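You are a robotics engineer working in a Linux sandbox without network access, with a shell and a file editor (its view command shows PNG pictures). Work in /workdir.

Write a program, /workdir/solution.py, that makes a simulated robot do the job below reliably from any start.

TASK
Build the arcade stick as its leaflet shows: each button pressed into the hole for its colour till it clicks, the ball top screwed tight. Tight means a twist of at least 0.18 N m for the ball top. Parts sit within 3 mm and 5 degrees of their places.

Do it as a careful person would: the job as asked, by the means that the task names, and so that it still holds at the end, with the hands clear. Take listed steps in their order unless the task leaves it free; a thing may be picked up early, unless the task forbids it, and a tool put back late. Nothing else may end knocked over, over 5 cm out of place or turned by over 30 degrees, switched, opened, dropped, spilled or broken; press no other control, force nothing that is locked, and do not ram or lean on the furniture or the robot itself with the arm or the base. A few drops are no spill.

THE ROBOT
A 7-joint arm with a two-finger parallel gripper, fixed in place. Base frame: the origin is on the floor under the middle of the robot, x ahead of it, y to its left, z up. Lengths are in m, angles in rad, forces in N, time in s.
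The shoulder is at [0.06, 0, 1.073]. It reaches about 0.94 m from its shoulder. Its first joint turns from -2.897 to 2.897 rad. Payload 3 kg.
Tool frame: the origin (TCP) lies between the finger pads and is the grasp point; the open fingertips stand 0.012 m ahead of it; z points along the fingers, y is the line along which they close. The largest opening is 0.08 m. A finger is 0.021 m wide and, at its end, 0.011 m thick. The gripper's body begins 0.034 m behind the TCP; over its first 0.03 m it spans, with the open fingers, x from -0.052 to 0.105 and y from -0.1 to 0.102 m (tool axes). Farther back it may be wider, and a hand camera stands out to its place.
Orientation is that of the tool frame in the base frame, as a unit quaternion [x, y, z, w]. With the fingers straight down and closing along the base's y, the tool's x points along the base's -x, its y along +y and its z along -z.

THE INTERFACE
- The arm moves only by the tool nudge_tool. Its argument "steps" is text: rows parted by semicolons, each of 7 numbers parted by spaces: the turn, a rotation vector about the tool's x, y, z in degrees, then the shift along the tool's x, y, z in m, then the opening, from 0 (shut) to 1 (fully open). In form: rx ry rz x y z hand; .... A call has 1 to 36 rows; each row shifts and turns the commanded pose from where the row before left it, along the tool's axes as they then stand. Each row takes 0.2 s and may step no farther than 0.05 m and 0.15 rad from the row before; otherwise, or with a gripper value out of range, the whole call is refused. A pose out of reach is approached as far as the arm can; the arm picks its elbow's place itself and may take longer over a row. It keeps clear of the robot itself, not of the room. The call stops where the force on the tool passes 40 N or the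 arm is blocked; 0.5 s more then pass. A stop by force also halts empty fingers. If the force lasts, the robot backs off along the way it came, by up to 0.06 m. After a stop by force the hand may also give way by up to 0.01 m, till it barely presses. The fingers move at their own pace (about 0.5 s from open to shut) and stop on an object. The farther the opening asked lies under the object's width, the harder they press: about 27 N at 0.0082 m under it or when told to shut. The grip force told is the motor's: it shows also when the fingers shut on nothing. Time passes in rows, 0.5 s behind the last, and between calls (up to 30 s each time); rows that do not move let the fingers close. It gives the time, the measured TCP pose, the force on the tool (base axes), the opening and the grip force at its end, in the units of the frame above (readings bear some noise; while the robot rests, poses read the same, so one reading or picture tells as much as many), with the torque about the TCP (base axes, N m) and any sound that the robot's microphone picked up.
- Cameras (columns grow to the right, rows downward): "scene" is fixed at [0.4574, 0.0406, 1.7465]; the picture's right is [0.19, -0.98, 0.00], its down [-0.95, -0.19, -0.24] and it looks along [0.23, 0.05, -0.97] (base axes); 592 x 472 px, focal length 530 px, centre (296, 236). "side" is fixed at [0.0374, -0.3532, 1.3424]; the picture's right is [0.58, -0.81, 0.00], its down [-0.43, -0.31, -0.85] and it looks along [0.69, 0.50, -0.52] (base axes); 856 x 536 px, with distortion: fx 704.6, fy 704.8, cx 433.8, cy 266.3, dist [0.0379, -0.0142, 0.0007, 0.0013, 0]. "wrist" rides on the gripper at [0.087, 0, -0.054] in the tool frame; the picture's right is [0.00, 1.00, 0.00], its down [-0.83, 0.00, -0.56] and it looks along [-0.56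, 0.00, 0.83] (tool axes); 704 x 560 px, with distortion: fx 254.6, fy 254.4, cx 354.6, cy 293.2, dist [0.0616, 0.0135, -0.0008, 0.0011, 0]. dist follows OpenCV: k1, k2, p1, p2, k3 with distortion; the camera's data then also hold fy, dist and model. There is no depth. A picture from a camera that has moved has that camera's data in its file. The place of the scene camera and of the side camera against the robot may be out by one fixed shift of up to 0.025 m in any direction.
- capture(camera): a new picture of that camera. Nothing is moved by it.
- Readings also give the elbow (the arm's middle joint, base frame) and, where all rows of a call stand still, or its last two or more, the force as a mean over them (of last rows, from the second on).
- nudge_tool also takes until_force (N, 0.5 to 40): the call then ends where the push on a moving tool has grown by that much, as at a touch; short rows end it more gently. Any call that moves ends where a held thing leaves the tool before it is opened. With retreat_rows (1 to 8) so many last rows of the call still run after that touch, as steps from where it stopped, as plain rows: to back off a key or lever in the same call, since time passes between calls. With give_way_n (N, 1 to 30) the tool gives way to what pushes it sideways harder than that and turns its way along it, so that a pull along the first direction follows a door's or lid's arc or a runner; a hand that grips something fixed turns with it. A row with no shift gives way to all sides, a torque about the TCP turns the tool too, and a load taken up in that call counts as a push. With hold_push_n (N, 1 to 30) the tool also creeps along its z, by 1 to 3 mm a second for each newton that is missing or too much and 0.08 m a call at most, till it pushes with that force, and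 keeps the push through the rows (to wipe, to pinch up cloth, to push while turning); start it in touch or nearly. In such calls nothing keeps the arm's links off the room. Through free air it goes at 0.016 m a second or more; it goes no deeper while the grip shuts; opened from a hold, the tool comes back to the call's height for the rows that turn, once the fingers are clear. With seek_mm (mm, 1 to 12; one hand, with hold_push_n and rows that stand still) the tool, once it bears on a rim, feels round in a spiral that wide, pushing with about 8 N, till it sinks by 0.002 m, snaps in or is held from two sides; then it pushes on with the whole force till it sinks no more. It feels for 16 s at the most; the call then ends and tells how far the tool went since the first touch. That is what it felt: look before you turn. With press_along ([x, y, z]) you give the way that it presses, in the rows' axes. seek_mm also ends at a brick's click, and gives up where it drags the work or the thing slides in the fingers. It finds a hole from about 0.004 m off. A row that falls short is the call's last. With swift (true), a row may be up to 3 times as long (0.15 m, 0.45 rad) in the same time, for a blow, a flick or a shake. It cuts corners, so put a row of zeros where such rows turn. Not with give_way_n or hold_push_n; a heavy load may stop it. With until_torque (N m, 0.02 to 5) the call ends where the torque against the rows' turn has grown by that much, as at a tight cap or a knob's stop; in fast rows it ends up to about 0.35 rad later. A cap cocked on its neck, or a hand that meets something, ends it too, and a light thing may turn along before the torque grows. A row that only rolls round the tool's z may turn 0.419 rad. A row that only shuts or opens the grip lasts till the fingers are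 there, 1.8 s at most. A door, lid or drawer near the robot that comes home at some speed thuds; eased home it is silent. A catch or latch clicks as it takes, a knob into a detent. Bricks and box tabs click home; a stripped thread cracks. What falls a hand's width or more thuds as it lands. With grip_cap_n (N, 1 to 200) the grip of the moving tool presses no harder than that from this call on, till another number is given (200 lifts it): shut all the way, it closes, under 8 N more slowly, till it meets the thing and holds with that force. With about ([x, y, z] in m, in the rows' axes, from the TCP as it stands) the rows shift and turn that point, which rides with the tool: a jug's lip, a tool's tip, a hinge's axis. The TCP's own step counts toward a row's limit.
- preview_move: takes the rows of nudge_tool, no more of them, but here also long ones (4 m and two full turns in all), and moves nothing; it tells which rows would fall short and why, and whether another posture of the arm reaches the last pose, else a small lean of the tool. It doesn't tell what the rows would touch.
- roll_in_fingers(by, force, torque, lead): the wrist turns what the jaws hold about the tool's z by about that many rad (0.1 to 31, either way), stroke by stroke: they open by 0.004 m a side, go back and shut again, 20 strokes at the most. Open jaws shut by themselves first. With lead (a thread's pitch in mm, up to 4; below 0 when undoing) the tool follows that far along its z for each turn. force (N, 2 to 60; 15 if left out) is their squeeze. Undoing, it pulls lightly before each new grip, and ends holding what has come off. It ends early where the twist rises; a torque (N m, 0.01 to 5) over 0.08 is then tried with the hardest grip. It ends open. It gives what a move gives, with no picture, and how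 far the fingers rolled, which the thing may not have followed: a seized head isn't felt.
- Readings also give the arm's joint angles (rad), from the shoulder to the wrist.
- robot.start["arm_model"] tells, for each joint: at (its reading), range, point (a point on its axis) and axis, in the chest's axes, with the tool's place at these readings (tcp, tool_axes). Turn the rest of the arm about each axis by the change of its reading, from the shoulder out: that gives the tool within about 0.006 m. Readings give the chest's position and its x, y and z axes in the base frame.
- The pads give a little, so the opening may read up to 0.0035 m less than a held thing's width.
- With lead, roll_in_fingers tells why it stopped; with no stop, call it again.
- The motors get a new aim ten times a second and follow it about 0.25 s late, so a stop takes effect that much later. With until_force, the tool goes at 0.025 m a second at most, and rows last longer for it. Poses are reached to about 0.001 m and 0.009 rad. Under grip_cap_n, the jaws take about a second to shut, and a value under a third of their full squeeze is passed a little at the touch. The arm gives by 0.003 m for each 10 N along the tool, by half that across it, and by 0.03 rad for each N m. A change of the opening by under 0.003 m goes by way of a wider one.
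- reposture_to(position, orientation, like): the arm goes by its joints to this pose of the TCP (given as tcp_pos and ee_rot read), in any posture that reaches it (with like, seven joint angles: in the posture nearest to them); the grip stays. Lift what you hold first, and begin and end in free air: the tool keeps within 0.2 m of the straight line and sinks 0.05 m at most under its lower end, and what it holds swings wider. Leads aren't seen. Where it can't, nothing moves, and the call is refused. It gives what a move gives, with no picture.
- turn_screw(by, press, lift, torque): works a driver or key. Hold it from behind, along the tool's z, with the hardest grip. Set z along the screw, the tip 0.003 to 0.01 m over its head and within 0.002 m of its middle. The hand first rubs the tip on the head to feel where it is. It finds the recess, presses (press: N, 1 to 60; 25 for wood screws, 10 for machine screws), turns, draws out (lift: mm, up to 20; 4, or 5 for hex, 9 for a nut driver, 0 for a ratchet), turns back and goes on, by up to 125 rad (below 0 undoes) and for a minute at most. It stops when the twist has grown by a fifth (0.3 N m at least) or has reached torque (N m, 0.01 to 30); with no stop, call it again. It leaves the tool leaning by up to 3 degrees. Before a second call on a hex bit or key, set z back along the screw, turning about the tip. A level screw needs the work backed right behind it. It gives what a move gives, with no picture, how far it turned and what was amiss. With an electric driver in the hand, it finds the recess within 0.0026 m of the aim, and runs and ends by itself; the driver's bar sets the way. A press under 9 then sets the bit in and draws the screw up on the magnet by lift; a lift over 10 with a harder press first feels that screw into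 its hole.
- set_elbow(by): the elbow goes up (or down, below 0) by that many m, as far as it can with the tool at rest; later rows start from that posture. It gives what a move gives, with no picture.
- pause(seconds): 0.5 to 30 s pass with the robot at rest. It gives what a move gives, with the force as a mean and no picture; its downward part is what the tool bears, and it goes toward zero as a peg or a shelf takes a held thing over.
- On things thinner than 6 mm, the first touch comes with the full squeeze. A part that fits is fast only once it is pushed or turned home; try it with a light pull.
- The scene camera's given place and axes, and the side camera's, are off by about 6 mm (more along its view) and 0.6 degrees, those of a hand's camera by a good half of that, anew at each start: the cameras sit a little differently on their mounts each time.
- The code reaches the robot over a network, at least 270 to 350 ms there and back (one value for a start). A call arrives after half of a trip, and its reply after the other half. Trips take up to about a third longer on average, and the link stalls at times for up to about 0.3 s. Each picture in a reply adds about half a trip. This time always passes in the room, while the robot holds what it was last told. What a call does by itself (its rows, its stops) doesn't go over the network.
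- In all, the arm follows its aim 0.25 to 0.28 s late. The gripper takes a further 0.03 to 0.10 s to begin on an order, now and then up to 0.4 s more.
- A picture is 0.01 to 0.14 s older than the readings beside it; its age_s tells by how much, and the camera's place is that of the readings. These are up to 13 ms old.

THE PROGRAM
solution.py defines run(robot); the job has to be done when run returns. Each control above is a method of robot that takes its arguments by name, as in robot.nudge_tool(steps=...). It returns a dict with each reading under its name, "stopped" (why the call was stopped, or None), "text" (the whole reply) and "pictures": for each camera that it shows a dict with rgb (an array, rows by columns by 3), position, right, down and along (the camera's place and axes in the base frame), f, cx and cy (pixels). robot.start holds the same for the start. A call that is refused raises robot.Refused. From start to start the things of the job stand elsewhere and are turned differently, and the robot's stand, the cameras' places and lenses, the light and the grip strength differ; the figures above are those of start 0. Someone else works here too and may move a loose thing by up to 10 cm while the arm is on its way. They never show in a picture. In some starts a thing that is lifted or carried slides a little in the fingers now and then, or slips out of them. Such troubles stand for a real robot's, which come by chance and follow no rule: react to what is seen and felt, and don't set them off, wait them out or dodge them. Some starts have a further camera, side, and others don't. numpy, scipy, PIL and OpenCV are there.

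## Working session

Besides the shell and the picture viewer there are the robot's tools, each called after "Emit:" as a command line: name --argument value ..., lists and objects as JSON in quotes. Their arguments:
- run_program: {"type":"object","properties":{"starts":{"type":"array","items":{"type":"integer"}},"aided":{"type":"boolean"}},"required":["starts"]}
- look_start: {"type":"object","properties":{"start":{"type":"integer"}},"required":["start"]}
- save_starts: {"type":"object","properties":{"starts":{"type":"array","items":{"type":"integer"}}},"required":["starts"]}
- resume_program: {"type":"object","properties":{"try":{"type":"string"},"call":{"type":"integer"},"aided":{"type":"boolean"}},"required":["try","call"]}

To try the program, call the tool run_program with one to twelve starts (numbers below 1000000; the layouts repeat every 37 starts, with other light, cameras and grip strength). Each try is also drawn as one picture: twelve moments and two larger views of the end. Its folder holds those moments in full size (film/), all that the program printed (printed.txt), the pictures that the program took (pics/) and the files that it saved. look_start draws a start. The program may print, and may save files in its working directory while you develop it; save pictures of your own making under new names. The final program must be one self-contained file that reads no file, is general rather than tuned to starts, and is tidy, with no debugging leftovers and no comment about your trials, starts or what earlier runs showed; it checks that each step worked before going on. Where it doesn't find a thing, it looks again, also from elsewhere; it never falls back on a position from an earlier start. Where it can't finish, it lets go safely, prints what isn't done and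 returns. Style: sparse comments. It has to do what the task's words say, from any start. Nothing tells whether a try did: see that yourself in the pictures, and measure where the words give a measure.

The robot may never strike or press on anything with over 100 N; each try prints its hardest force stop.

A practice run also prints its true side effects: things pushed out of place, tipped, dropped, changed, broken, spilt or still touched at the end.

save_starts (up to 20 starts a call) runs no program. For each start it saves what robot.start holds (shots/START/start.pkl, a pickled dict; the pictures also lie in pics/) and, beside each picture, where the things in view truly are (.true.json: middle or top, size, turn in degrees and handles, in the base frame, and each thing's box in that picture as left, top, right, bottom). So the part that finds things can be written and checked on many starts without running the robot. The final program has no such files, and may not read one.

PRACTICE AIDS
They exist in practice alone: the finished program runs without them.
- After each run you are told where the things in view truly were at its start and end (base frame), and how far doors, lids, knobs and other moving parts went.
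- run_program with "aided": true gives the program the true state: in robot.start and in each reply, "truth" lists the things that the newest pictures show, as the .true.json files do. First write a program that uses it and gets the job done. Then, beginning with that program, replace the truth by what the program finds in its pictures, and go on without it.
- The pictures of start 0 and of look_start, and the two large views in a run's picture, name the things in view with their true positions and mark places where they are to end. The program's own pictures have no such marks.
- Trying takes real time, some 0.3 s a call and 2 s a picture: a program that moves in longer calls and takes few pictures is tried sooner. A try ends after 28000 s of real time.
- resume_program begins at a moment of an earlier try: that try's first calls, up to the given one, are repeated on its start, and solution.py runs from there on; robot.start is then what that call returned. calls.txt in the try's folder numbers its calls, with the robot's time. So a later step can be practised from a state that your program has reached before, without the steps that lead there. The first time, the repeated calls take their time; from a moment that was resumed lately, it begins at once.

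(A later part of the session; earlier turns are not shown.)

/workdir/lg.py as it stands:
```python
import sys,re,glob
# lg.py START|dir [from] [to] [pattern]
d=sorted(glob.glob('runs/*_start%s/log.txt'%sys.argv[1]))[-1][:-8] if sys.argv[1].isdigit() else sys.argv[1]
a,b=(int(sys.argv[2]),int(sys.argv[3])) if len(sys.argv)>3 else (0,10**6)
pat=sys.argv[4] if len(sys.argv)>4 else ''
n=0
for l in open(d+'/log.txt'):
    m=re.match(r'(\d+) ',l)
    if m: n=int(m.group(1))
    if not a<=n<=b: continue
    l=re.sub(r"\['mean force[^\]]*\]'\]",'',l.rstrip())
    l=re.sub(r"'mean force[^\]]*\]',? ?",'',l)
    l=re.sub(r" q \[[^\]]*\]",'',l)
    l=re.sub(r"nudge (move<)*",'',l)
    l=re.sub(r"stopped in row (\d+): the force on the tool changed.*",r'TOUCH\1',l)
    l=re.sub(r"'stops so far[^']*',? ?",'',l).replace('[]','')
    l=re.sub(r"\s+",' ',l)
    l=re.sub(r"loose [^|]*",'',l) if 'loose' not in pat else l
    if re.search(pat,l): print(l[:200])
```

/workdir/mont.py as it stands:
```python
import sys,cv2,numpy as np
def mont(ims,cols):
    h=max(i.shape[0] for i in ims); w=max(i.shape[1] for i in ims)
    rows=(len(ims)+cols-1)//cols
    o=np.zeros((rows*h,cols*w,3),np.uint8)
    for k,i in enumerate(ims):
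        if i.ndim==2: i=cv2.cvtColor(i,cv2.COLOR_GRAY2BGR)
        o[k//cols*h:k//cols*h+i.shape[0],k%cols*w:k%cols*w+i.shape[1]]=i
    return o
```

Emit:
run_program --starts '[229,208,202,236,205,227]' --aided true

```text
start 229: the program ran to its end; ended at 1222 s after 315 calls; force stops 0; side effects: none; picture: runs/031_start229/film.png
truly, at the start (base frame, m): arcade stick case middle [0.385, 0.361, 0.786], turned -48.0 degrees; shaft sleeve middle [0.437, 0.583, 0.754], turned -78.0 degrees; dust washer middle [0.342, 0.674, 0.763], turned -45.0 degrees; arcade button middle [0.091, 0.582, 0.753], turned -20.0 degrees; arcade button middle [0.306, 0.574, 0.753], turned -21.0 degrees; arcade button middle [0.315, 0.834, 0.753], turned 132.0 degrees; arcade button middle [0.222, 0.522, 0.753], turned 37.0 degrees; arcade button middle [0.174, 0.726, 0.753], turned -92.0 degrees; arcade button middle [0.413, 0.7, 0.753], turned -8.0 degrees; arcade button middle [0.257, 0.646, 0.753], turned 144.0 degrees; arcade button middle [0.491, 0.533, 0.753], turned 104.0 degrees; small start button middle [0.118, 0.535, 0.753], turned 40.0 degrees; ball top middle [0.195, 0.59, 0.756], turned 110.0 degrees
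truly, at the end (base frame, m): arcade stick case middle [0.385, 0.36, 0.786], turned -48.0 degrees; shaft sleeve middle [0.322, 0.417, 0.808], turned -78.0 degrees; dust washer middle [0.323, 0.417, 0.795], turned -45.0 degrees; arcade button middle [0.415, 0.3, 0.789], turned -20.0 degrees; arcade button middle [0.435, 0.269, 0.789], turned -18.0 degrees; arcade button middle [0.358, 0.341, 0.789], turned 50.0 degrees; arcade button middle [0.468, 0.29, 0.79], turned 36.0 degrees; arcade button middle [0.448, 0.321, 0.789], turned -91.0 degrees; arcade button middle [0.39, 0.326, 0.789], turned -9.0 degrees; arcade button middle [0.391, 0.363, 0.789], turned 144.0 degrees; arcade button middle [0.424, 0.347, 0.789], turned 25.0 degrees; small start button middle [0.412, 0.428, 0.789], turned 40.0 degrees; ball top middle [0.322, 0.417, 0.838], turned -156.0 degrees; peg stand middle [0.338, 0.677, 0.753], turned -45.0 degrees; thumb nut middle [0.499, 0.173, 0.762], turned -45.0 degrees; memory stick middle [0.586, 0.259, 0.769], turned -45.0 degrees
again@140: the fingers met something
The arcade stick is built.
calls 315 pics 82 simt 1221.9 cpu 245

start 208: the program ran to its end; ended at 1181 s after 314 calls; force stops 0; side effects: none; picture: runs/031_start208/film.png
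truly, at the start (base frame, m): arcade stick case middle [0.422, 0.307, 0.786], turned -47.0 degrees; shaft sleeve middle [0.178, 0.69, 0.754], turned -127.0 degrees; dust washer middle [0.334, 0.596, 0.763], turned -48.0 degrees; arcade button middle [0.239, 0.419, 0.753], turned 47.0 degrees; arcade button middle [0.079, 0.533, 0.753], turned 162.0 degrees; arcade button middle [0.505, 0.483, 0.753], turned 27.0 degrees; arcade button middle [0.208, 0.557, 0.753], turned -67.0 degrees; arcade button middle [0.103, 0.442, 0.753], turned -51.0 degrees; arcade button middle [0.407, 0.627, 0.753], turned -85.0 degrees; arcade button middle [0.283, 0.769, 0.753], turned -157.0 degrees; arcade button middle [0.184, 0.47, 0.753], turned -103.0 degrees; small start button middle [0.302, 0.494, 0.753], turned -79.0 degrees; ball top middle [0.139, 0.578, 0.756], turned 169.0 degrees
truly, at the end (base frame, m): arcade stick case middle [0.422, 0.306, 0.786], turned -47.0 degrees; shaft sleeve middle [0.358, 0.363, 0.808], turned 146.0 degrees; dust washer middle [0.357, 0.363, 0.795], turned -47.0 degrees; arcade button middle [0.428, 0.309, 0.789], turned 47.0 degrees; arcade button middle [0.473, 0.216, 0.789], turned 113.0 degrees; arcade button middle [0.486, 0.268, 0.789], turned -36.0 degrees; arcade button middle [0.428, 0.273, 0.789], turned -66.0 degrees; arcade button middle [0.395, 0.288, 0.789], turned -51.0 degrees; arcade button middle [0.506, 0.238, 0.789], turned -137.0 degrees; arcade button middle [0.452, 0.246, 0.789], turned 143.0 degrees; arcade button middle [0.461, 0.294, 0.789], turned -80.0 degrees; small start button middle [0.448, 0.375, 0.789], turned -80.0 degrees; ball top middle [0.358, 0.363, 0.838], turned -157.0 degrees; peg stand middle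 [0.33, 0.6, 0.753], turned -48.0 degrees; memory stick middle [0.586, 0.189, 0.769], turned -45.0 degrees; thumb nut middle [0.499, 0.103, 0.762], turned -45.0 degrees
The arcade stick is built.
calls 314 pics 83 simt 1180.4 cpu 213

start 202: the program ran to its end; ended at 1663 s after 437 calls; force stops 1, the hardest at 40 N; side effects: none; picture: runs/031_start202/film.png
truly, at the start (base frame, m): arcade stick case middle [0.52, 0.284, 0.786], turned -180.0 degrees; shaft sleeve middle [0.641, 0.49, 0.754], turned 22.0 degrees; dust washer middle [0.544, 0.507, 0.763], turned -98.0 degrees; arcade button middle [0.326, 0.435, 0.753], turned 62.0 degrees; arcade button middle [0.465, 0.458, 0.753], turned 149.0 degrees; arcade button middle [0.374, 0.707, 0.753], turned 41.0 degrees; arcade button middle [0.296, 0.584, 0.753], turned -21.0 degrees; arcade button middle [0.512, 0.686, 0.753], turned 171.0 degrees; arcade button middle [0.385, 0.562, 0.753], turned 105.0 degrees; arcade button middle [0.392, 0.462, 0.753], turned 27.0 degrees; arcade button middle [0.436, 0.639, 0.753], turned -2.0 degrees; small start button middle [0.632, 0.654, 0.753], turned 145.0 degrees; ball top middle [0.439, 0.701, 0.756], turned 126.0 degrees; memory stick middle [0.448, 0.069, 0.769], turned -90.0 degrees; glue stick middle [0.675, 0.115, 0.788], turned -90.0 degrees; memory stick middle [0.448, 0.019, 0.769], turned -90.0 degrees
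truly, at the end (base frame, m): arcade stick case middle [0.518, 0.283, 0.786], turned -180.0 degrees; shaft sleeve middle [0.604, 0.292, 0.808], turned 14.0 degrees; dust washer middle [0.605, 0.292, 0.795], turned -75.0 degrees; arcade button middle [0.454, 0.302, 0.789], turned 17.0 degrees; arcade button middle [0.483, 0.263, 0.789], turned 103.0 degrees; arcade button middle [0.523, 0.316, 0.789], turned -5.0 degrees; arcade button middle [0.49, 0.302, 0.789], turned -18.0 degrees; arcade button middle [0.447, 0.263, 0.789], turned 103.0 degrees; arcade button middle [0.411, 0.269, 0.789], turned 77.0 degrees; arcade button middle [0.516, 0.277, 0.789], turned 27.0 degrees; arcade button middle [0.418, 0.308, 0.789], turned -4.0 degrees; small start button middle [0.551, 0.218, 0.789], turned 145.0 degrees; ball top middle [0.603, 0.292, 0.838], turned -179.0 degrees; glue stick middle [0.675, 0.115, 0.788], turned -90.0 degrees; leaflet middle [0.793, 0.416, 0.873], turned -86.0 degrees; cotton bud pot middle [0.77, 0.13, 0.787], turned -90.0 degrees
again@301: the case cannot be made out
again@341: the fingers missed the part
The arcade stick is built.
calls 437 pics 135 simt 1662.5 cpu 364

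start 236: the program ran to its end; ended at 1385 s after 346 calls; force stops 0; side effects: none; picture: runs/031_start236/film.png
truly, at the start (base frame, m): arcade stick case middle [0.413, 0.31, 0.786], turned -90.0 degrees; shaft sleeve middle [0.338, 0.492, 0.754], turned 38.0 degrees; dust washer middle [0.581, 0.584, 0.763], turned -92.0 degrees; arcade button middle [0.579, 0.316, 0.753], turned 92.0 degrees; arcade button middle [0.322, 0.547, 0.753], turned 135.0 degrees; arcade button middle [0.426, 0.534, 0.753], turned -55.0 degrees; arcade button middle [0.502, 0.562, 0.753], turned 133.0 degrees; arcade button middle [0.459, 0.687, 0.753], turned 44.0 degrees; arcade button middle [0.298, 0.639, 0.753], turned 10.0 degrees; arcade button middle [0.502, 0.625, 0.753], turned 20.0 degrees; arcade button middle [0.656, 0.623, 0.753], turned 39.0 degrees; small start button middle [0.555, 0.397, 0.753], turned -125.0 degrees; ball top middle [0.377, 0.614, 0.756], turned 170.0 degrees; peg stand middle [0.582, 0.589, 0.753], turned -92.0 degrees
truly, at the end (base frame, m): arcade stick case middle [0.413, 0.31, 0.786], turned -90.0 degrees; shaft sleeve middle [0.405, 0.396, 0.808], turned 35.0 degrees; dust washer middle [0.406, 0.396, 0.795], turned -92.0 degrees; arcade button middle [0.394, 0.246, 0.789], turned 168.0 degrees; arcade button middle [0.433, 0.275, 0.789], turned -137.0 degrees; arcade button middle [0.433, 0.239, 0.789], turned -115.0 degrees; arcade button middle [0.427, 0.203, 0.789], turned 134.0 degrees; arcade button middle [0.38, 0.315, 0.789], turned -32.0 degrees; arcade button middle [0.394, 0.282, 0.789], turned 11.0 degrees; arcade button middle [0.419, 0.308, 0.789], turned 42.0 degrees; arcade button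 middle [0.388, 0.21, 0.789], turned -36.0 degrees; small start button middle [0.479, 0.342, 0.789], turned -35.0 degrees; ball top middle [0.405, 0.395, 0.838], turned -88.0 degrees; peg stand middle [0.582, 0.589, 0.753], turned -92.0 degrees; memory stick middle [0.448, 0.069, 0.769], turned -90.0 degrees; thumb nut middle [0.325, 0.07, 0.762], turned -90.0 degrees
The arcade stick is built.
calls 346 pics 94 simt 1384.5 cpu 315

start 205: the program ran to its end; ended at 1544 s after 403 calls; force stops 0; side effects: none; picture: runs/031_start205/film.png
truly, at the start (base frame, m): arcade stick case middle [0.532, 0.147, 0.786], turned -168.0 degrees; shaft sleeve middle [0.609, 0.583, 0.754], turned 138.0 degrees; dust washer middle [0.618, 0.435, 0.763], turned -90.0 degrees; arcade button middle [0.502, 0.473, 0.753], turned -97.0 degrees; arcade button middle [0.369, 0.428, 0.753], turned -65.0 degrees; arcade button middle [0.501, 0.377, 0.753], turned -99.0 degrees; arcade button middle [0.685, 0.466, 0.753], turned 50.0 degrees; arcade button middle [0.412, 0.54, 0.753], turned 77.0 degrees; arcade button middle [0.444, 0.425, 0.753], turned -40.0 degrees; arcade button middle [0.315, 0.217, 0.753], turned 75.0 degrees; arcade button middle [0.504, 0.545, 0.753], turned -53.0 degrees; small start button middle [0.503, 0.309, 0.753], turned 116.0 degrees; ball top middle [0.438, 0.604, 0.756], turned -15.0 degrees; memory stick middle [0.498, -0.031, 0.769], turned -90.0 degrees; thumb nut middle [0.375, -0.03, 0.762], turned -90.0 degrees; peg stand middle [0.618, 0.44, 0.753], turned -90.0 degrees
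truly, at the end (base frame, m): arcade stick case middle [0.533, 0.144, 0.786], turned -166.0 degrees; shaft sleeve middle [0.614, 0.172, 0.808], turned 135.0 degrees; dust washer middle [0.613, 0.172, 0.795], turned -89.0 degrees; arcade button middle [0.466, 0.148, 0.789], turned -65.0 degrees; arcade button middle [0.503, 0.117, 0.789], turned -147.0 degrees; arcade button middle [0.468, 0.108, 0.789], turned -138.0 degrees; arcade button middle [0.501, 0.156, 0.789], turned 51.0 degrees; arcade button middle [0.53, 0.178, 0.789], turned 78.0 degrees; arcade button middle [0.432, 0.105, 0.789], turned -40.0 degrees; arcade button middle [0.533, 0.138, 0.789], turned 78.0 degrees; arcade button middle [0.43, 0.145, 0.789], turned -53.0 degrees; small start button middle [0.58, 0.088, 0.789], turned 118.0 degrees; ball top middle [0.614, 0.172, 0.838], turned 150.0 degrees; glue stick middle [0.725, 0.015, 0.788], turned -90.0 degrees; leaflet middle [0.836, 0.309, 0.873], turned -93.0 degrees; memory stick middle [0.498, -0.031, 0.769], turned -90.0 degrees
again@116: the part slipped out of the fingers
The arcade stick is built.
calls 403 pics 119 simt 1543.3 cpu 321

start 227: the program ran to its end; ended at 1230 s after 313 calls; force stops 0; side effects: none; picture: runs/031_start227/film.png
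truly, at the start (base frame, m): arcade stick case middle [0.561, 0.176, 0.786], turned -176.0 degrees; shaft sleeve middle [0.374, 0.26, 0.754], turned -32.0 degrees; dust washer middle [0.629, 0.467, 0.763], turned -90.0 degrees; arcade button middle [0.487, 0.401, 0.753], turned -5.0 degrees; arcade button middle [0.415, 0.461, 0.753], turned -14.0 degrees; arcade button middle [0.523, 0.574, 0.753], turned 6.0 degrees; arcade button middle [0.436, 0.542, 0.753], turned -107.0 degrees; arcade button middle [0.543, 0.512, 0.753], turned -72.0 degrees; arcade button middle [0.486, 0.461, 0.753], turned 113.0 degrees; arcade button middle [0.34, 0.394, 0.753], turned 107.0 degrees; arcade button middle [0.363, 0.147, 0.753], turned 27.0 degrees; small start button middle [0.7, 0.453, 0.753], turned 35.0 degrees; ball top middle [0.399, 0.34, 0.756], turned -114.0 degrees
truly, at the end (base frame, m): arcade stick case middle [0.561, 0.176, 0.786], turned -176.0 degrees; shaft sleeve middle [0.645, 0.19, 0.808], turned -26.0 degrees; dust washer middle [0.644, 0.191, 0.795], turned -85.0 degrees; arcade button middle [0.559, 0.17, 0.789], turned -6.0 degrees; arcade button middle [0.459, 0.193, 0.789], turned -13.0 degrees; arcade button middle [0.563, 0.209, 0.789], turned 6.0 degrees; arcade button middle [0.531, 0.193, 0.789], turned -107.0 degrees; arcade button middle [0.491, 0.151, 0.789], turned -72.0 degrees; arcade button middle [0.455, 0.154, 0.789], turned 113.0 degrees; arcade button middle [0.495, 0.19, 0.789], turned 106.0 degrees; arcade button middle [0.527, 0.153, 0.789], turned 27.0 degrees; small start button middle [0.598, 0.113, 0.789], turned 35.0 degrees; ball top middle [0.645, 0.19, 0.838], turned -90.0 degrees; glue stick middle [0.725,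 0.015, 0.788], turned -90.0 degrees; leaflet middle [0.837, 0.325, 0.873], turned -90.0 degrees; cotton bud pot middle [0.82, 0.03, 0.787], turned -90.0 degrees
The arcade stick is built.
calls 313 pics 88 simt 1228.9 cpu 244
```

```bash
cd /workdir; python lg.py 229 132 166 | grep -v "^ NOPLAN" | cut -c1-150 | head -50
```

```text
132 feel<press_home t471 rows 33 [468.5 289.8 813.9] F [-0.4, -0.2, 0.4] Mz 0.01 w0.0 ['heard: snap', "TOUCH23
133 press_home t472 rows 3 [468.7 289.1 818.9] F [0.5, 0.0, 0.0] Mz 0.0 w0.0 
134 press_home t474 rows 3 [468.5 289.9 834. ] F [-0.6, 0.2, 0.5] Mz 0.0 w0.0 
 plan [316.4 830. 768.7] spin 205 pitch 35 roll -20 legs 4 gaps [ 3 99 99 6 1 62 99 99 99 15]
135 close_in t487 rows 28 [314.4 829. 879.9] F [0.0, -0.3, -0.3] Mz 0.01 w39.8 
136 LOOK #36 ['close_in', 'pick'] cpu110
 case False [385.3 359.6 794.3] [ 0.3 -0.4] | near purple [315.5 833.8 753.7] err[ 0.5 -0.2 0.7] tilt0
 plan [316.2 828.8 768.7] spin 205 pitch 35 roll -20 legs 4 gaps [ 3 99 99 7 1 61 99 99 99 15]
137 feel<close_in t503 rows 36 [315. 828.9 814.1] F [0.0, -0.6, -0.3] Mz -0.01 w39.8 
138 feel<close_in t505 rows 10 [315.9 828.6 798. ] F [0.0, 0.1, 0.1] Mz 0.01 w39.8 
139 LOOK #37 ['close_in', 'pick'] cpu117
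 case False [385.3 359.6 794.3] [ 0.3 -0.4] | near purple [315.4 833.8 753.7] err[ 0.4 -0.2 0.7] tilt0
 plan [316.1 828.8 768.7] spin 205 pitch 35 roll -20 legs 4 gaps [ 3 99 99 7 1 61 99 99 99 15]
140 feel<close_in t517 rows 23 [315.7 829.4 783.7] F [-1.3, 0.2, 1.0] Mz 0.03 w39.9 ["TOUCH15
!!!! SETBACK the fingers met something
141 rise<recover t520 rows 9 [315.6 829.3 880.1] F [0.6, -0.2, 0.2] Mz -0.01 w40.2 
142 LOOK #38 ['recover', 'fit'] cpu125
 case False [385.3 359.6 794.3] [ 0.3 -0.4] | near purple [315.4 833.8 753.7] err[ 0.4 -0.2 0.7] tilt0
 plan [ 422.3 400.4 1040.7] spin 0 pitch 0 legs 4 gaps [99 99 99 99 99 99 99 99 99 99]
143 travel t530 rows 36 [ 409. 457.4 1020.3] F [0.2, -0.3, -0.5] Mz 0.03 w40.2 
144 travel t533 rows 8 [ 421.9 400.6 1041. ] F [-0.3, -0.7, 0.5] Mz -0.02 w40.2 
145 repos regroup<recover<fit t534 rows 1 [ 421.9 400.6 1040.9] F [0.2, 0.2, 0.4] Mz 0.0 w40.2
 plan [385.3 359.6 980.7] spin 0 pitch 0 legs 4 gaps [99 99 99 99 99 99 99 99 99 99]
146 travel t537 rows 6 [385.5 359.5 981. ] F [0.4, -0.4, -0.7] Mz 0.01 w40.2 
147 LOOK #39 ['view_from_above', 'look_at_case'] cpu128
 case True [385.9 359.5 794.3] [ 0.9 -0.5] 
 plan [358.1 341. 930.7] spin 0 pitch 0 legs 4 gaps [99 99 99 99 99 99 99 99 96 99]
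148 travel t541 rows 6 [357.4 341.4 929.7] F [0.5, 0.2, 0.7] Mz -0.01 w40.2 
149 LOOK #40 ['view_from_above', 'is_in_place'] cpu129
 case True [385.9 359.8 794.3] [ 0.9 -0.2] 
 plan [358.2 341.3 930.7] spin 60 pitch 30 legs 4 gaps [99 99 99 99 99 99 99 99 99 99]
150 travel t546 rows 14 [357.7 340.9 931.5] F [1.2, -0.1, 0.8] Mz -0.01 w40.2 
151 LOOK #41 ['view_from_above', 'is_in_place'] cpu131
 case True [385.6 359.8 794.3] [ 0.6 -0.2] 
 plan [357.8 341.3 930.7] spin 180 pitch 30 legs 4 gaps [99 99 99 99 99 99 99 99 97 99]
152 travel t554 rows 23 [357.9 340.8 931.2] F [0.8, 0.2, -0.7] Mz -0.03 w40.2 
153 LOOK #42 ['view_from_above', 'is_in_place'] cpu133
 case True [386. 359.8 794.3] [ 1. -0.2] 
 plan [314.8 828.8 767.2] spin 190 pitch 45 legs 4 gaps [ 0 99 99 -1 9 37 99 99 99 11]
154 close_in t566 rows 19 [312.8 829. 880.6] F [0.1, 0.1, 0.7] Mz 0.02 w40.2 
155 LOOK #43 ['close_in', 'pick'] cpu139
 case False [386. 359.8 794.3] [ 1. -0.2] | near purple [315.8 834.1 753.7] err[0.8 0.1 0.7] tilt0
 plan [315.2 829.1 767.2] spin 190 pitch 45 legs 4 gaps [ 0 99 99 -2 9 37 99 99 99 11]
156 feel<close_in t581 rows 36 [314.3 830.7 817.5] F [0.4, -0.6, -0.8] Mz -0.02 w40.2 
157 feel<close_in t585 rows 12 [316.3 828.7 796.7] F [-0.5, -0.3, -0.6] Mz -0.02 w40.2 
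158 LOOK #44 ['close_in', 'pick'] cpu146
 case False [386. 359.8 794.3] [ 1. -0.2] | near purple [315.7 834. 753.7] err[ 0.7 -0. 0.7] tilt0
 plan [315.1 829. 767.2] spin 190 pitch 45 legs 4 gaps [ 0 99 99 -2 9 37 99 99 99 11]
159 feel<close_in t597 rows 24 [314.2 829.9 768.5] F [0.7, -0.2, 0.9] Mz 0.0 w40.2 
160 pick<pick_upright<bring t599 rows 2 [314.2 830. 768.6] F [-0.3, 0.7, -0.2] Mz -0.02 w32.0 
```

```bash
cd /workdir && python lg.py 202 246 345 'LOOK|case|SETB|pick<|TOUCH' | cut -c1-130 | paste - - | sed 's/cpu[0-9]*//' | cut -c1-190| head -60
```

```text
246 LOOK #69 ['close_in', 'pick'] 	 case True [520.4 283.2 793.8] [ 0.4 -0.8] | near sleeve [641.9 490.5 754.2] err[0.9 0.5 0.2] tilt0
249 LOOK #70 ['close_in', 'pick'] 	 case DOUBT [520.4 283.2 793.8] [ 0.4 -0.8] | near sleeve [641.8 490.3 754.2] err[0.8 0.3 0.2] tilt0
251 pick<pick_upright<bring t920 rows 2 [641.6 490. 763.9] F [0.1, 0.2, -0.2] Mz -0.02 w13.4 	254 LOOK #71 ['line_up', 'insert']  held sleeve err[ 1.1 -0.2 -0.1] tilt0
 case True [520. 283.8 793.8] [ 0. -0.2] 	256 LOOK #72 ['line_up', 'insert']  held sleeve err[0.9 0.1 0.4] tilt0
 case True [519.9 283.8 793.8] [-0.1 -0.2] 	257 feel<insert t940 rows 36 [604.6 292.1 839.2] F [0.5, -0.1, 0.1] Mz -0.01 w13.4 ["TOUCH26
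262 LOOK #73 ['view_from_above', 'is_in_place'] 	 case True [520.1 283.9 793.8] [ 0.1 -0.1] 
264 LOOK #74 ['close_in', 'pick'] 	 case False [520.1 283.9 793.8] [ 0.1 -0.1] | near washer [544.6 506.6 763.2] err[ 0.6 -0.4 0.2] tilt0
267 LOOK #75 ['close_in', 'pick'] 	 case DOUBT [520.1 283.9 793.8] [ 0.1 -0.1] | near washer [544.6 506.6 763.2] err[ 0.6 -0.4 0.2] tilt0
269 LOOK #76 ['view_from_above', 'look_at_case'] 	 case True [520. 283.7 793.8] [-0. -0.3] 
271 LOOK #77 ['close_in', 'pick'] 	 case False [520. 283.7 793.8] [-0. -0.3] | near washer [544.6 506.6 763.2] err[ 0.6 -0.4 0.2] tilt0
274 LOOK #78 ['close_in', 'pick'] 	 case DOUBT [520. 283.7 793.8] [-0. -0.3] | near washer [544.5 506.6 763.2] err[ 0.5 -0.4 0.2] tilt0
276 pick<pick_upright<bring t1017 rows 2 [544.1 506.4 767.3] F [-1.1, 0.0, 0.1] Mz 0.04 w38.2 	279 LOOK #79 ['line_up', 'insert']  held washer err[ 0.9 -0.1 0.5] tilt0
 case True [520.2 283.9 793.8] [ 0.2 -0.1] 	281 LOOK #80 ['line_up', 'insert']  held washer err[0.2 0.3 0.5] tilt1
 case False [520.2 283.9 793.8] [ 0.2 -0.1] 	283 LOOK #81 ['line_up', 'insert']  held washer err[0.8 0.3 0.3] tilt0
 case True [520.2 284. 793.8] [ 0.2 -0. ] 	285 LOOK #82 ['line_up', 'insert']  held washer err[ 0.2 -0.2 0.5] tilt1
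 case False [520.2 284. 793.8] [ 0.2 -0. ] 	287 LOOK #83 ['line_up', 'insert']  held washer err[ 0.1 -0.2 0.5] tilt0
 case False [520.2 284. 793.8] [ 0.2 -0. ] 	289 LOOK #84 ['view_from_above', 'look_at_case']  held washer err[ 0.2 0.1 -0.2] tilt1
 case True [519.9 283.9 793.8] [-0.1 -0.1] 	291 LOOK #85 ['line_up', 'insert']  held washer err[0.1 0.1 0.5] tilt1
 case True [520. 283.7 793.8] [ 0. -0.3] 	293 LOOK #86 ['line_up', 'insert']  held washer err[0.5 0.2 0.5] tilt0
 case False [520. 283.7 793.8] [ 0. -0.3] 	295 LOOK #87 ['line_up', 'insert']  held washer err[0.6 0.7 0.6] tilt1
 case False [520. 283.7 793.8] [ 0. -0.3] 	297 LOOK #88 ['view_from_above', 'look_at_case']  held washer err[0.1 0.5 0.2] tilt0
 case True [519.9 283.6 793.8] [-0.1 -0.4] 	299 LOOK #89 ['line_up', 'insert']  held washer err[ 0.8 0.2 -0.3] tilt1
 case True [519.9 283.6 793.8] [-0.1 -0.4] 	301 LOOK #90 ['line_up', 'insert']  held washer err[ 0.2 0.5 -0.3] tilt0
 case False [519.9 283.6 793.8] [-0.1 -0.4] 	!!!! SETBACK the case cannot be made out
303 LOOK #91 ['recover', 'fit']  held washer err[0.1 0.5 0.1] tilt0	 case True [520.1 284.1 793.8] [0.1 0.1] 
307 LOOK #92 ['view_from_above', 'look_at_case']  held washer err[ 0.5 0.5 -0. ] tilt1	 case True [519.8 284. 793.8] [-0.2 0. ] 
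309 LOOK #93 ['set_down', 'recover']  held washer err[0.8 0.8 0.2] tilt40	 case True [520.3 283.9 793.8] [ 0.3 -0.1] 
311 LOOK #94 ['set_down', 'recover']  held washer err[1.2 0.6 0.3] tilt40	 case True [520.2 283.9 793.8] [ 0.2 -0.1] 
314 feel<set_down t1131 rows 17 [376.5 494.4 756.5] F [0.1, -0.4, 0.7] Mz -0.01 w38.0 ["TOUCH13	317 LOOK #95 ['set_down', 'recover'] 
 case DOUBT [520.2 283.9 793.8] [ 0.2 -0.1] | near washer [372.4 491.5 741.2] err[0.4 0.5 0.2] tilt0	319 LOOK #96 ['view_from_above', 'is_in_place'] 
 case True [519.8 283.8 793.8] [-0.2 -0.2] 	321 LOOK #97 ['view_from_above', 'is_in_place'] 
 case True [519.8 283.3 793.8] [-0.2 -0.7] 	323 LOOK #98 ['view_from_above', 'is_in_place'] 
 case True [520.3 283.7 793.8] [ 0.3 -0.3] 	325 repos regroup<pick<pick_upright t1164 rows 1 [ 519.2 284.2 1039.6] F [0.5, 0.2, -0.2] Mz 0.01 w46.2
327 LOOK #99 ['close_in', 'pick'] 	 case True [519.9 284.3 793.8] [-0.1 0.3] | near washer [372.4 491.5 741.2] err[0.4 0.5 0.2] tilt0
330 LOOK #100 ['close_in', 'pick'] 	 case DOUBT [519.9 284.3 793.8] [-0.1 0.3] | near washer [372.4 491.5 741.2] err[0.4 0.5 0.2] tilt0
332 LOOK #101 ['view_from_above', 'look_at_case'] 	 case True [519.8 283.8 793.8] [-0.2 -0.2] 
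334 LOOK #102 ['close_in', 'pick'] 	 case True [520.1 284.4 793.8] [0.1 0.4] | near washer [372.4 491.5 741.2] err[0.4 0.5 0.2] tilt0
337 LOOK #103 ['close_in', 'pick'] 	 case DOUBT [520.1 284.4 793.8] [0.1 0.4] | near washer [372.4 491.5 741.2] err[0.4 0.5 0.2] tilt0
339 feel<pick t1223 rows 15 [372.2 490.7 753. ] F [-0.1, 0.0, 0.5] Mz -0.01 w51.1 ["TOUCH13	340 pick<pick_upright<bring t1224 rows 2 [372.6 492.6 754.9] F [0.5, 0.3, 0.4] Mz -0.02 w0.1 ['sto
341 pick<pick_upright<bring t1226 rows 2 [372.7 492.7 755.2] F [0.1, 0.5, -0.2] Mz 0.02 w50.5 	!!!! SETBACK the fingers missed the part
343 LOOK #104 ['recover', 'fit'] 	 case True [520. 284.2 793.8] [0. 0.2] | near washer [372.3 496.1 741.2] err[0.3 0.1 0.2] tilt0
```

```bash
cd /workdir && python lg.py 202 336 400 'feel|pick<|SETB|plan|in hand' | cut -c1-210 | head -44; grep "^340 " runs/031_start202/log.txt | cut -c150-500; python rp.py 202 79,80,83 2>&1 | tail -3; sed -n '/    def locate_case(self/,/    def locate_stand/p' src/a_see.py;  sed -n '/    def search_case(self/,/    def locate_case/p' src/a_see.py
```

```text
336 feel<close_in t1211 rows 17 [372.9 491.6 784.7] F [-0.9, 0.2, -0.4] Mz -0.02 w51.1 
 plan [372.4 491.5 755.5] spin -26 pitch 5 legs 4 gaps [99 99 99 99 1 99 65 5 99 53]
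338 feel<close_in t1219 rows 23 [372.1 491. 756.7] F [-0.3, -0.2, -0.3] Mz -0.03 w51.1 
339 feel<pick t1223 rows 15 [372.2 490.7 753. ] F [-0.1, 0.0, 0.5] Mz -0.01 w51.1 ["TOUCH13
340 pick<pick_upright<bring t1224 rows 2 [372.6 492.6 754.9] F [0.5, 0.3, 0.4] Mz -0.02 w0.1 ['stopped in row 1: the force on the tool passed its limit at 40 N (the readings are from after the stop); 
341 pick<pick_upright<bring t1226 rows 2 [372.7 492.7 755.2] F [0.1, 0.5, -0.2] Mz 0.02 w50.5 
!!!! SETBACK the fingers missed the part
 plan [ 519.4 283.8 1040.2] spin 0 pitch 0 legs 4 gaps [99 99 99 99 99 99 99 99 99 99]
 plan [520. 284.2 980.2] spin 0 pitch 0 legs 4 gaps [99 99 99 99 99 99 99 99 99 99]
 plan [604.1 292.6 930.2] spin 0 pitch 0 legs 4 gaps [99 99 90 99 99 99 97 99 87 99]
 plan [604.4 292.2 930.2] spin 60 pitch 30 legs 4 gaps [99 99 99 80 99 99 93 99 84 99]
 plan [604.3 292.2 930.2] spin 180 pitch 30 legs 4 gaps [99 99 83 99 99 99 93 99 84 99]
 plan [ 519.8 283.1 1040.2] spin 0 pitch 0 legs 4 gaps [99 99 99 99 99 99 99 99 99 99]
355 repos regroup<pick<pick_upright t1267 rows 1 [ 519.1 283.1 1040.2] F [0.9, 0.3, -0.2] Mz 0.0 w50.5
 plan [372.3 496.1 754.7] spin -26 pitch 0 legs 4 gaps [99 99 99 99 1 99 69 9 99 65]
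 plan [372.4 496.1 754.7] spin -26 pitch 0 legs 4 gaps [99 99 99 99 1 99 68 8 99 57]
358 feel<close_in t1283 rows 36 [371.9 495.8 814.4] F [0.9, 0.7, -0.7] Mz -0.01 w50.5 
359 feel<close_in t1287 rows 18 [372.5 495. 783.4] F [0.8, 0.1, -0.6] Mz -0.02 w50.5 
 plan [372.5 496. 754.7] spin -26 pitch 0 legs 4 gaps [99 99 99 99 1 99 68 8 99 57]
 plan [520. 284. 980.2] spin -0 pitch 0 legs 4 gaps [99 99 99 99 99 99 99 99 99 99]
 plan [372.5 496. 754.7] spin -26 pitch 0 legs 4 gaps [99 99 99 99 1 99 68 9 99 61]
 plan [372.5 496. 754.7] spin -26 pitch 0 legs 4 gaps [99 99 99 99 1 99 68 8 99 57]
365 feel<close_in t1311 rows 36 [373.1 494.3 815.6] F [-0.6, 0.2, -0.3] Mz 0.01 w50.5 
366 feel<close_in t1315 rows 18 [371.6 496.8 784.1] F [0.6, 0.1, -0.6] Mz 0.04 w50.5 
 plan [372.8 496.2 754.7] spin -26 pitch 0 legs 4 gaps [99 99 99 99 1 99 68 8 99 56]
368 feel<close_in t1323 rows 23 [372.1 496.7 753.7] F [0.2, 0.8, -0.5] Mz -0.01 w50.5 
369 feel<pick t1326 rows 15 [373.1 496.2 752.1] F [-0.5, 0.2, 0.4] Mz -0.02 w50.5 ["TOUCH7
370 pick<pick_upright<bring t1328 rows 2 [373. 496.4 752. ] F [-0.7, 0.1, 1.4] Mz -0.02 w38.7 
 plan [604.7 293.1 813.6] spin 3 pitch -0 legs 4 gaps [99 99 70 65 60 99 13 5 3 99]
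 in hand [ 1.6 -0.2 10.8] believed [ 0.3 -0. 10.8]
 plan [604.4 292.8 813.6] spin 3 pitch -0 legs 4 gaps [99 99 70 66 60 99 13 5 3 99]
374 feel<line_up t1341 rows 19 [604.6 292.3 851.4] F [0.2, -0.4, -0.4] Mz 0.0 w38.7 
 in hand [ 0.7 0.3 11.3] believed [ 0.3 -0. 10.8]
 plan [604.4 292.8 813.6] spin 3 pitch -0 legs 4 gaps [99 99 70 66 60 99 13 5 3 99]
 in hand [ 0.7 0.3 11.3] believed [ 0.3 -0. 10.8]
 plan [519.8 284. 980.2] spin 0 pitch 0 legs 4 gaps [99 99 99 99 99 99 99 99 99 99]
 in hand [ 1.1 -0.6 11.4] believed [ 0.3 -0. 10.8]
 plan [604.5 292.7 813.6] spin 3 pitch -0 legs 4 gaps [99 99 70 66 60 99 13 5 3 99]
 in hand [ 0.8 -0.5 11.4] believed [ 0.3 -0. 10.8]
 plan [604.6 292.7 813.6] spin 3 pitch -0 legs 4 gaps [99 99 70 66 60 99 13 5 3 99]
382 feel<line_up t1361 rows 18 [606.2 292.1 850.5] F [-0.3, 0.3, 0.7] Mz -0.04 w38.7 
 in hand [ 1.4 0.9 10.5] believed [ 0.3 -0. 10.8]
 plan [604.9 292.4 813.6] spin 3 pitch -0 legs 4 gaps [99 99 70 65 60 99 13 5 3 99]
384 feel<insert t1370 rows 36 [604.2 293.1 833.8] F [-0.3, 0.1, 0.9] Mz 0.02 w38.7 ["TOUCH23
ce: [-0.25, -0.68, 2.02]', 'stopped in row 1: the force on the tool passed its limit at 40 N (the readings are from after the stop); the commanded pose is now the measured one'] stopped in row 1: the force on the tool passed its limit at 40 N (the readings are from after the stop); the commanded pose is now the measured one
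    def locate_case(self, view, held=None):
        """Follows the case, which may have been moved. Tells whether it could be measured."""
        hidden = view.hand | view.cover([held.points] if held else [], 4)
        case, share, _ = self.fit_case(view, self.case, hidden)
        self.case_in_doubt = False
        if share < 0.8:
            grid = Grid(self.case, self.case[2], 0.3, 4 * MM)
            image = view.whites(grid, hidden)
            frame, score = grid.search(image, panel_pattern, 0.19, self.case[3:], 0.12)
            gain = score - (image * panel_pattern(to_local(self.case, grid.points))).sum()
            fits = [(case, share), self.fit_case(view, frame, hidden)[:2], self.search_case(view, hidden)[:2]]
            case, share = max(fits, key=lambda fit: fit[1])
            self.case_in_doubt = share <= 0.6 and gain > 0.08
        if share > 0.6:
            self.case = case
        return share > 0.6

    def take_white(self, view):
        """Takes the light's colour from the panel, or from the grey hand before the case is found."""
        colours = view.rgb[depth_inside(view.hand) > 6]
        if self.case is not None:
            points = lattice(np.linspace(-0.12, 0.12, 25), np.linspace(-0.05, 0.08, 14), [0])
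            colours = view.sample(view.rgb, to_world(self.case, points)[None])[0]
        colours = colours[(colours.min(1) > 0.6 * np.median(colours)) & (colours.max(1) < 245)]
        if len(colours) > 20:
            self.white = np.median(colours / colours.mean(1, keepdims=True), 0)

    def calibrate(self, views, traced):
        """Fits the camera's mount, the case and the desk's height to several views of the panel."""
        def errors(x):
            for view in views:
                view.aim(x[4:10])
            pixels = [edge_errors(view, x[:4], edges, x[10] / MM) for view, edges in zip(views, traced)]
            return np.concatenate(pixels + [x[4:7] / 0.01, x[7:10] / 0.02])

        x = solve(errors, np.r_[self.case, self.correction, 0.0], 8.0)
        for _ in range(2):
            x = solve(errors, x)
            errors(x)
            traced = [trace_edges(v, x[:4], self.visible_edges(v, x[:4], v.hand), 2 * MM) for v in views]
        worst = max(np.median(np.abs(edge_errors(v, x[:4], e, x[10] / MM))) for v, e in zip(views, traced))
        if worst < 0.6:
            self.case, self.correction, self.edge_bias = x[:4], x[4:10], x[10] / MM
            self.desk = x[2] - CASE_HEIGHT
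        return worst < 0.6

    def floor_under(self, point, kind=None):
        """The height at which a part of this kind rests at this place."""
        if box_distance(to_local(self.case, point), PANEL_HALF) < 0:
            return self.case[2]
        if self.stand is not None and box_distance(to_local(self.stand, point), STAND_HALF) < 0:
            on_peg = kind == "washer" and distance(point, self.stand) < 28 * MM
            return self.desk + (WASHER_REST if on_peg else STAND_HEIGHT)
        return self.desk

    def hole_outlines(self):
        return [to_world(self.case, hole + np.c_[r * circle(24), np.zeros(24)]) for hole, r in zip(HOLES, HOLE_RADII)]

    def hide_known(self, view, held=None):
        """Marks the pixels in which no loose part can be made out."""
        panel = to_world(self.case, CASE_CORNERS[1::2] * [0.96, 0.94, 0])
        view.panel, view.panel_height = view.cover([panel]), self.case[2]
        sides = view.cover(self.case_solids()[:1], 2) & ~view.panel
        known = self.hole_outlines() + self.case_solids()[1:] + ([held.points] if held else [])
        view.hidden = view.hand | sides | view.cover(known, 2)

    def shows_in_place(self, view, step):
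        """Whether a picture shows a step's part at its place on the case."""
        kind, local = STEPS[step]
        colour, points = SHAPES[kind].colour, to_world(self.case, SHAPES[kind].at(local))
        piece = view.around(points, 12 * MM * view.scale(points[0]))
        others = [solid for other, solid in enumerate(self.fitted_solids(self.case)) if other != step]
        piece.hidden = piece.hand | piece.cover(others * (kind != "ball") + self.hole_outlines() * (kind == "start"))
        inside = piece.cover([points[points[:, 2] > self.case[2] - MM]]) & ~piece.hidden
        around = piece.cover([points], 9 * MM * view.scale(points[0])) & ~piece.hidden
        if inside.sum() < 12:
            return False
        dark = piece.light < 0.6 * np.percentile(piece.light[around], 70)
        return (piece.mask(colour) & (dark | (colour in COLOURS)))[inside].mean() > 0.45

    def count_loose(self, kind):
        return sum(needed == kind for needed, _ in STEPS[self.done:])

    def detect(self, view, among_clutter=False):
        """The loose parts that a picture shows."""
        found, highlight = [], (20 * MM * view.focal[0] / (view.position[2] - self.desk)) ** 2
        for colour in [*COLOURS, "black", "grey"]:
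            kinds = [kind for kind in SHAPES if SHAPES[kind].colour == colour and self.count_loose(kind)]
            depth = depth_inside(filled(view.mask(colour), highlight))
            for _ in range(40 if kinds else 0):
                _, radius, _, pixel = cv2.minMaxLoc(depth)
                if radius < 1.9:
                    break
                cv2.circle(depth, pixel, int(1.8 * radius + 2), 0, -1)
                found += [self.identify(view, kind, pixel, radius, among_clutter) for kind in kinds]
        kept = []
        for part in sorted(filter(None, found), key=lambda p: -p.match):
            if all(distance(part.centre, other.centre) > 18 * MM for other in kept):
                kept.append(part)
        return kept

    def identify(self, view, kind, pixel, radius, among_clutter):
        """The part of this kind that a blob is, if it has the size and shape and stands free."""
        shape = SHAPES[kind]
        spot = view.on_plane(pixel, self.case[2] + shape.height / 2)
        if box_distance(to_local(self.case, spot), PANEL_HALF) > 0:
            spot = view.on_plane(pixel, self.desk + 18 * MM)
        spot = view.on_plane(pixel, self.floor_under(spot, kind) + shape.height / 2)
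        pixels, sight = view.scale(spot), unit(view.position - spot)
        if not 0.45 < (radius + 0.5) / pixels / shape.radius < 1.45 or sight[2] < 0.5:
            return None
        if kind != "washer" and self.floor_under(spot, "washer") > self.floor_under(spot):
            return None
        piece = view.around(shape.at(spot), 14 * MM * pixels + 5)
        ring = piece.cover([shape.at(spot)], 12 * MM * pixels + 2) & ~piece.hidden
        ring &= ~piece.cover([shape.at(spot)], 4 * MM * pixels + 1)
        ground = piece.wood | (np.linalg.norm(piece.chroma, axis=2) > 0.45) | piece.panel
        if not ring.any() or ground[ring].mean() < 0.4 or not (among_clutter or self.in_open(view, spot)):
            return None
        part = self.fit_resting(view, Part(kind, spot))
        if part.match < (0.6 if among_clutter else 0.7) or self.shown(view, part) < 0.7:
            return None
        if shape.colour not in COLOURS and not looks_dark(piece, part, ring):
            return None
        part.sight, part.picture = sight, piece
        part.blur = 10 * MM * (1.05 - part.match) + 1 / pixels / sight[2]
        return part

    def shown(self, view, part):
        """The share of a part's place that a picture shows."""
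        piece = view.around(part.points, 2)
        inside = piece.cover([part.points]) & ~piece.hidden
        return inside.sum() / max(cv2.contourArea(cv2.convexHull(view.project(part.points).astype(np.float32))), 1)

    def fit_resting(self, view, part):
        """Fits a part that rests on something: standing, or lying if that agrees clearly better."""
        shape, floor = part.shape, self.floor_under(part.centre, part.kind)
        upright = outline_fit(view, part, lambda x: (np.append(x, floor + shape.height / 2), UP), part.centre[:2])
        old = next((old for old in self.loose if old.kind == part.kind and distance(old.centre, part.centre) < 0.02), None)
        if part.kind not in self.may_lie or not (0.35 < upright.match < 0.88 or old and not old.stands):
            return upright

        def lying(x):
            axis = unit(about_z(x[2] * 50)[:, 0] + shape.lean * UP)
            return np.append(x[:2], floor - shape.at(0, axis)[:, 2].min()), axis

        turns = np.radians(np.arange(0, 180 if part.kind == "sleeve" else 360, 60)) / 50
        fallen = max((outline_fit(view, part, lying, np.append(upright.centre[:2], turn)) for turn in turns),
                     key=lambda fit: fit.match)
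        lead = fallen.match - upright.match
        if old and old.picture and old.sight @ unit(view.position - part.centre) < 0.975:
            mask = old.picture.mask(shape.colour)
            lead += overlap(old.picture, mask, fallen) - overlap(old.picture, mask, upright)
            if not old.stands:
                lead = max(lead, overlap(old.picture, mask, old) + self.agreement(view, old)
                           - overlap(old.picture, mask, upright) - upright.match)
        end_on = (fallen.axis[:2] @ unit((view.position - part.centre)[:2])) ** 2
        return fallen if lead > 0.06 + 0.1 * end_on * (old is None or old.stands) else upright

    def agreement(self, view, part):
        piece = view.around(part.points, 10 * MM * view.scale(part.centre))
        return overlap(piece, piece.mask(part.shape.colour), part)

    def in_open(self, view, point):
        """Whether a point is over the desk, with no clutter between it and the camera."""
        if self.walls is None:
            return True
        sight = point + np.linspace(0, 1, 40)[:, None] * (view.position - point)
        return self.grid.read(self.off_desk, point[None])[0] < 5 * MM and np.min(self.clutter_gaps(sight)) > 9 * MM

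    def locate_stand(self, view):
    def search_case(self, view, hidden, free=(0, 1, 3)):
        z = self.desk + CASE_HEIGHT
        height = view.position[2] - z
        grid = Grid(view.position + view.axes[:, 2] * min(height, 0.3), z, min(0.25 + height, 0.6), 4 * MM)
        frame, _ = grid.search(view.whites(grid, hidden), panel_pattern, 0.19, np.radians(np.arange(0, 360, 6)))
        return self.fit_case(view, frame, hidden, free)

    def locate_case(self, view, held=None):
```

View /workdir/v/a.png

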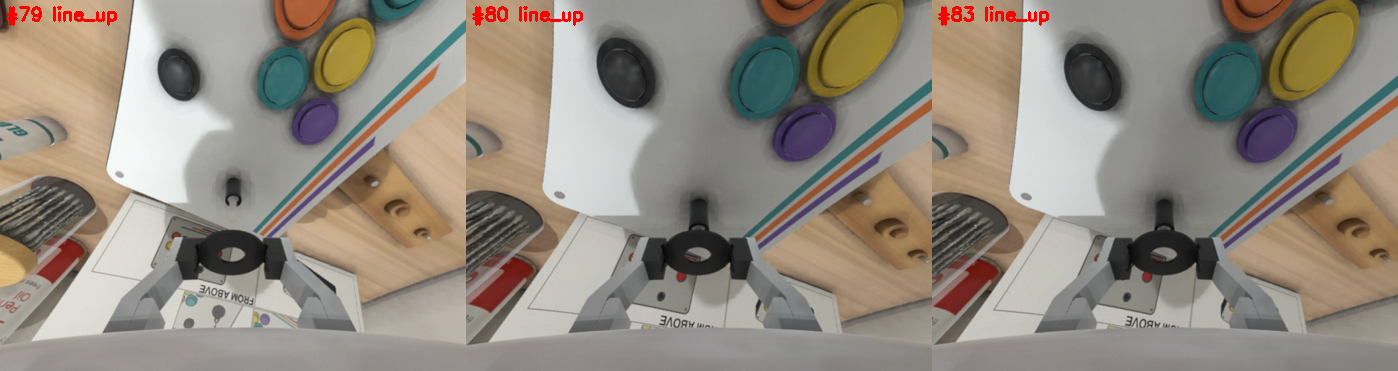

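```bash
cd /workdir && sed -n '/    def fit_case(self/,/    def search_case/p;/    def visible_edges(self/,/^$/p' src/a_see.py; sed -n '/^def trace_edges/,/^def solve/p' src/a_see.py | head -50; grep -c "case False.*" runs/031*/log.txt; for s in 229 208 202 236 205 227; do python lg.py $s 0 999 'LOOK|case' | grep -A1 "line_up" | grep -B1 -E "case (False|DOUBT)" | grep LOOK | cut -c1-60 | sed "s/^/$s /"; done
```

```text
    def visible_edges(self, view, case, hidden):
        fitted, points = view.cover(self.fitted_solids(case)), to_world(case, EDGE_POINTS)
        blocked = depth_inside(~hidden) <= 3
        blocked[:6] = blocked[:, :6] = blocked[:, -6:] = True
        behind_fitted = np.where(ON_FLANGE, view.sample(fitted, to_world(case, EDGE_POINTS + 2 * MM * EDGE_NORMALS)[None]),
                                 view.sample(depth_inside(~fitted) <= 3, points[None]))
        clear = (view.sample(blocked, points[None], 1.0) + behind_fitted)[0] == 0
        taken = (EDGE_RINGS >= 0) & (EDGE_RINGS % len(HOLES) < self.done)
        facing = (unit(to_local(case, view.position) - EDGE_POINTS) * EDGE_NORMALS).sum(1) > -0.1
        return np.flatnonzero(clear & np.where(ON_FLANGE, taken & facing, ~taken))

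    def fit_case(self, view, case, hidden, free=(0, 1, 3)):
        """Refines a frame of the case; also gives the share of its edges that agree, and the traced edges."""
        case, free = case.copy(), list(free)
        for reach in (6 * MM, 4 * MM, 2.5 * MM, 1.5 * MM):
            chosen = self.visible_edges(view, case, hidden)
            crosswise = np.abs(EDGE_NORMALS[:, 0]) > 0.7
            if min(crosswise[chosen].sum(), (~crosswise[chosen]).sum()) < 10:
                return case, 0.0, None
            traced = trace_edges(view, case, chosen, reach)
            if len(traced[0]) < 15:
                return case, 0.0, None
            case += solve(lambda x: edge_errors(view, case + x @ np.eye(4)[free], traced, self.edge_bias),
                          np.zeros(len(free))) @ np.eye(4)[free]
        tolerance = 0.8 + 0.5 * MM * view.scale(to_world(case, EDGE_POINTS[traced[0]]))
        agreeing = traced[0][np.abs(edge_errors(view, case, traced, self.edge_bias)) < tolerance]
        return case, min(group[agreeing].sum() / group[chosen].sum() for group in (crosswise, ~crosswise)), traced

    def search_case(self, view, hidden, free=(0, 1, 3)):
def trace_edges(view, case, chosen, reach):
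    """Where the chosen panel edges are in a picture, searching reach metres to both sides."""
    start = view.project(to_world(case, EDGE_POINTS[chosen]))
    span = view.project(to_world(case, EDGE_POINTS[chosen] + reach * EDGE_NORMALS[chosen])) - start
    tangent = view.project(to_world(case, EDGE_POINTS[chosen] + MM * np.cross(UP, EDGE_NORMALS[chosen]))) - start
    normal = unit(tangent[:, ::-1] * [1, -1])
    normal *= np.sign((normal * span).sum(1))[:, None]
    t = np.linspace(-1, 1, 41) * np.maximum((normal * span).sum(1), 2.0)[:, None]
    dark, bright = (map_coordinates(view.whiteness, (start[:, None] + (t + d)[..., None] * normal[:, None]).T[::-1],
                                    order=1, mode="nearest").T for d in (-0.8, 0.8))
    rise = (bright - dark) / (bright.max(1, keepdims=True) + 10)
    peak = (rise * (1 - 0.3 * np.linspace(-1, 1, 41) ** 2)).argmax(1)[:, None]
    top, place = np.take_along_axis(rise, peak, 1), np.take_along_axis(t, peak, 1)
    weight = np.maximum(rise - 0.6 * top, 0) * (np.abs(t - place) < 2) + 1e-9
    found = start + ((weight * t).sum(1) / weight.sum(1))[:, None] * normal
    good = (top[:, 0] > 0.12) & (peak[:, 0] % 40 > 0)
    return chosen[good], found[good], normal[good]


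def edge_errors(view, case, traced, bias):
    chosen, found, normal = traced
    return ((view.project(to_world(case, EDGE_POINTS[chosen])) - found) * normal).sum(1) - bias


def solve(errors, start, scale=0.5, rounds=8):
runs/031_start202/log.txt:27
runs/031_start205/log.txt:24
runs/031_start208/log.txt:27
runs/031_start227/log.txt:11
runs/031_start229/log.txt:25
runs/031_start236/log.txt:24
208 248 LOOK #64 ['line_up', 'insert'] cpu178 held sleeve err[0.
208 252 LOOK #66 ['line_up', 'insert'] cpu182 held sleeve err[0.
208 254 LOOK #67 ['line_up', 'insert'] cpu185 held sleeve err[0.
202 281 LOOK #80 ['line_up', 'insert'] cpu226 held washer err[0.
202 285 LOOK #82 ['line_up', 'insert'] cpu230 held washer err[ 0
202 287 LOOK #83 ['line_up', 'insert'] cpu233 held washer err[ 0
202 293 LOOK #86 ['line_up', 'insert'] cpu238 held washer err[0.
202 295 LOOK #87 ['line_up', 'insert'] cpu240 held washer err[0.
202 301 LOOK #90 ['line_up', 'insert'] cpu245 held washer err[ 0
202 375 LOOK #115 ['line_up', 'insert'] cpu302 held washer err[ 
202 377 LOOK #116 ['line_up', 'insert'] cpu304 held washer err[ 
```

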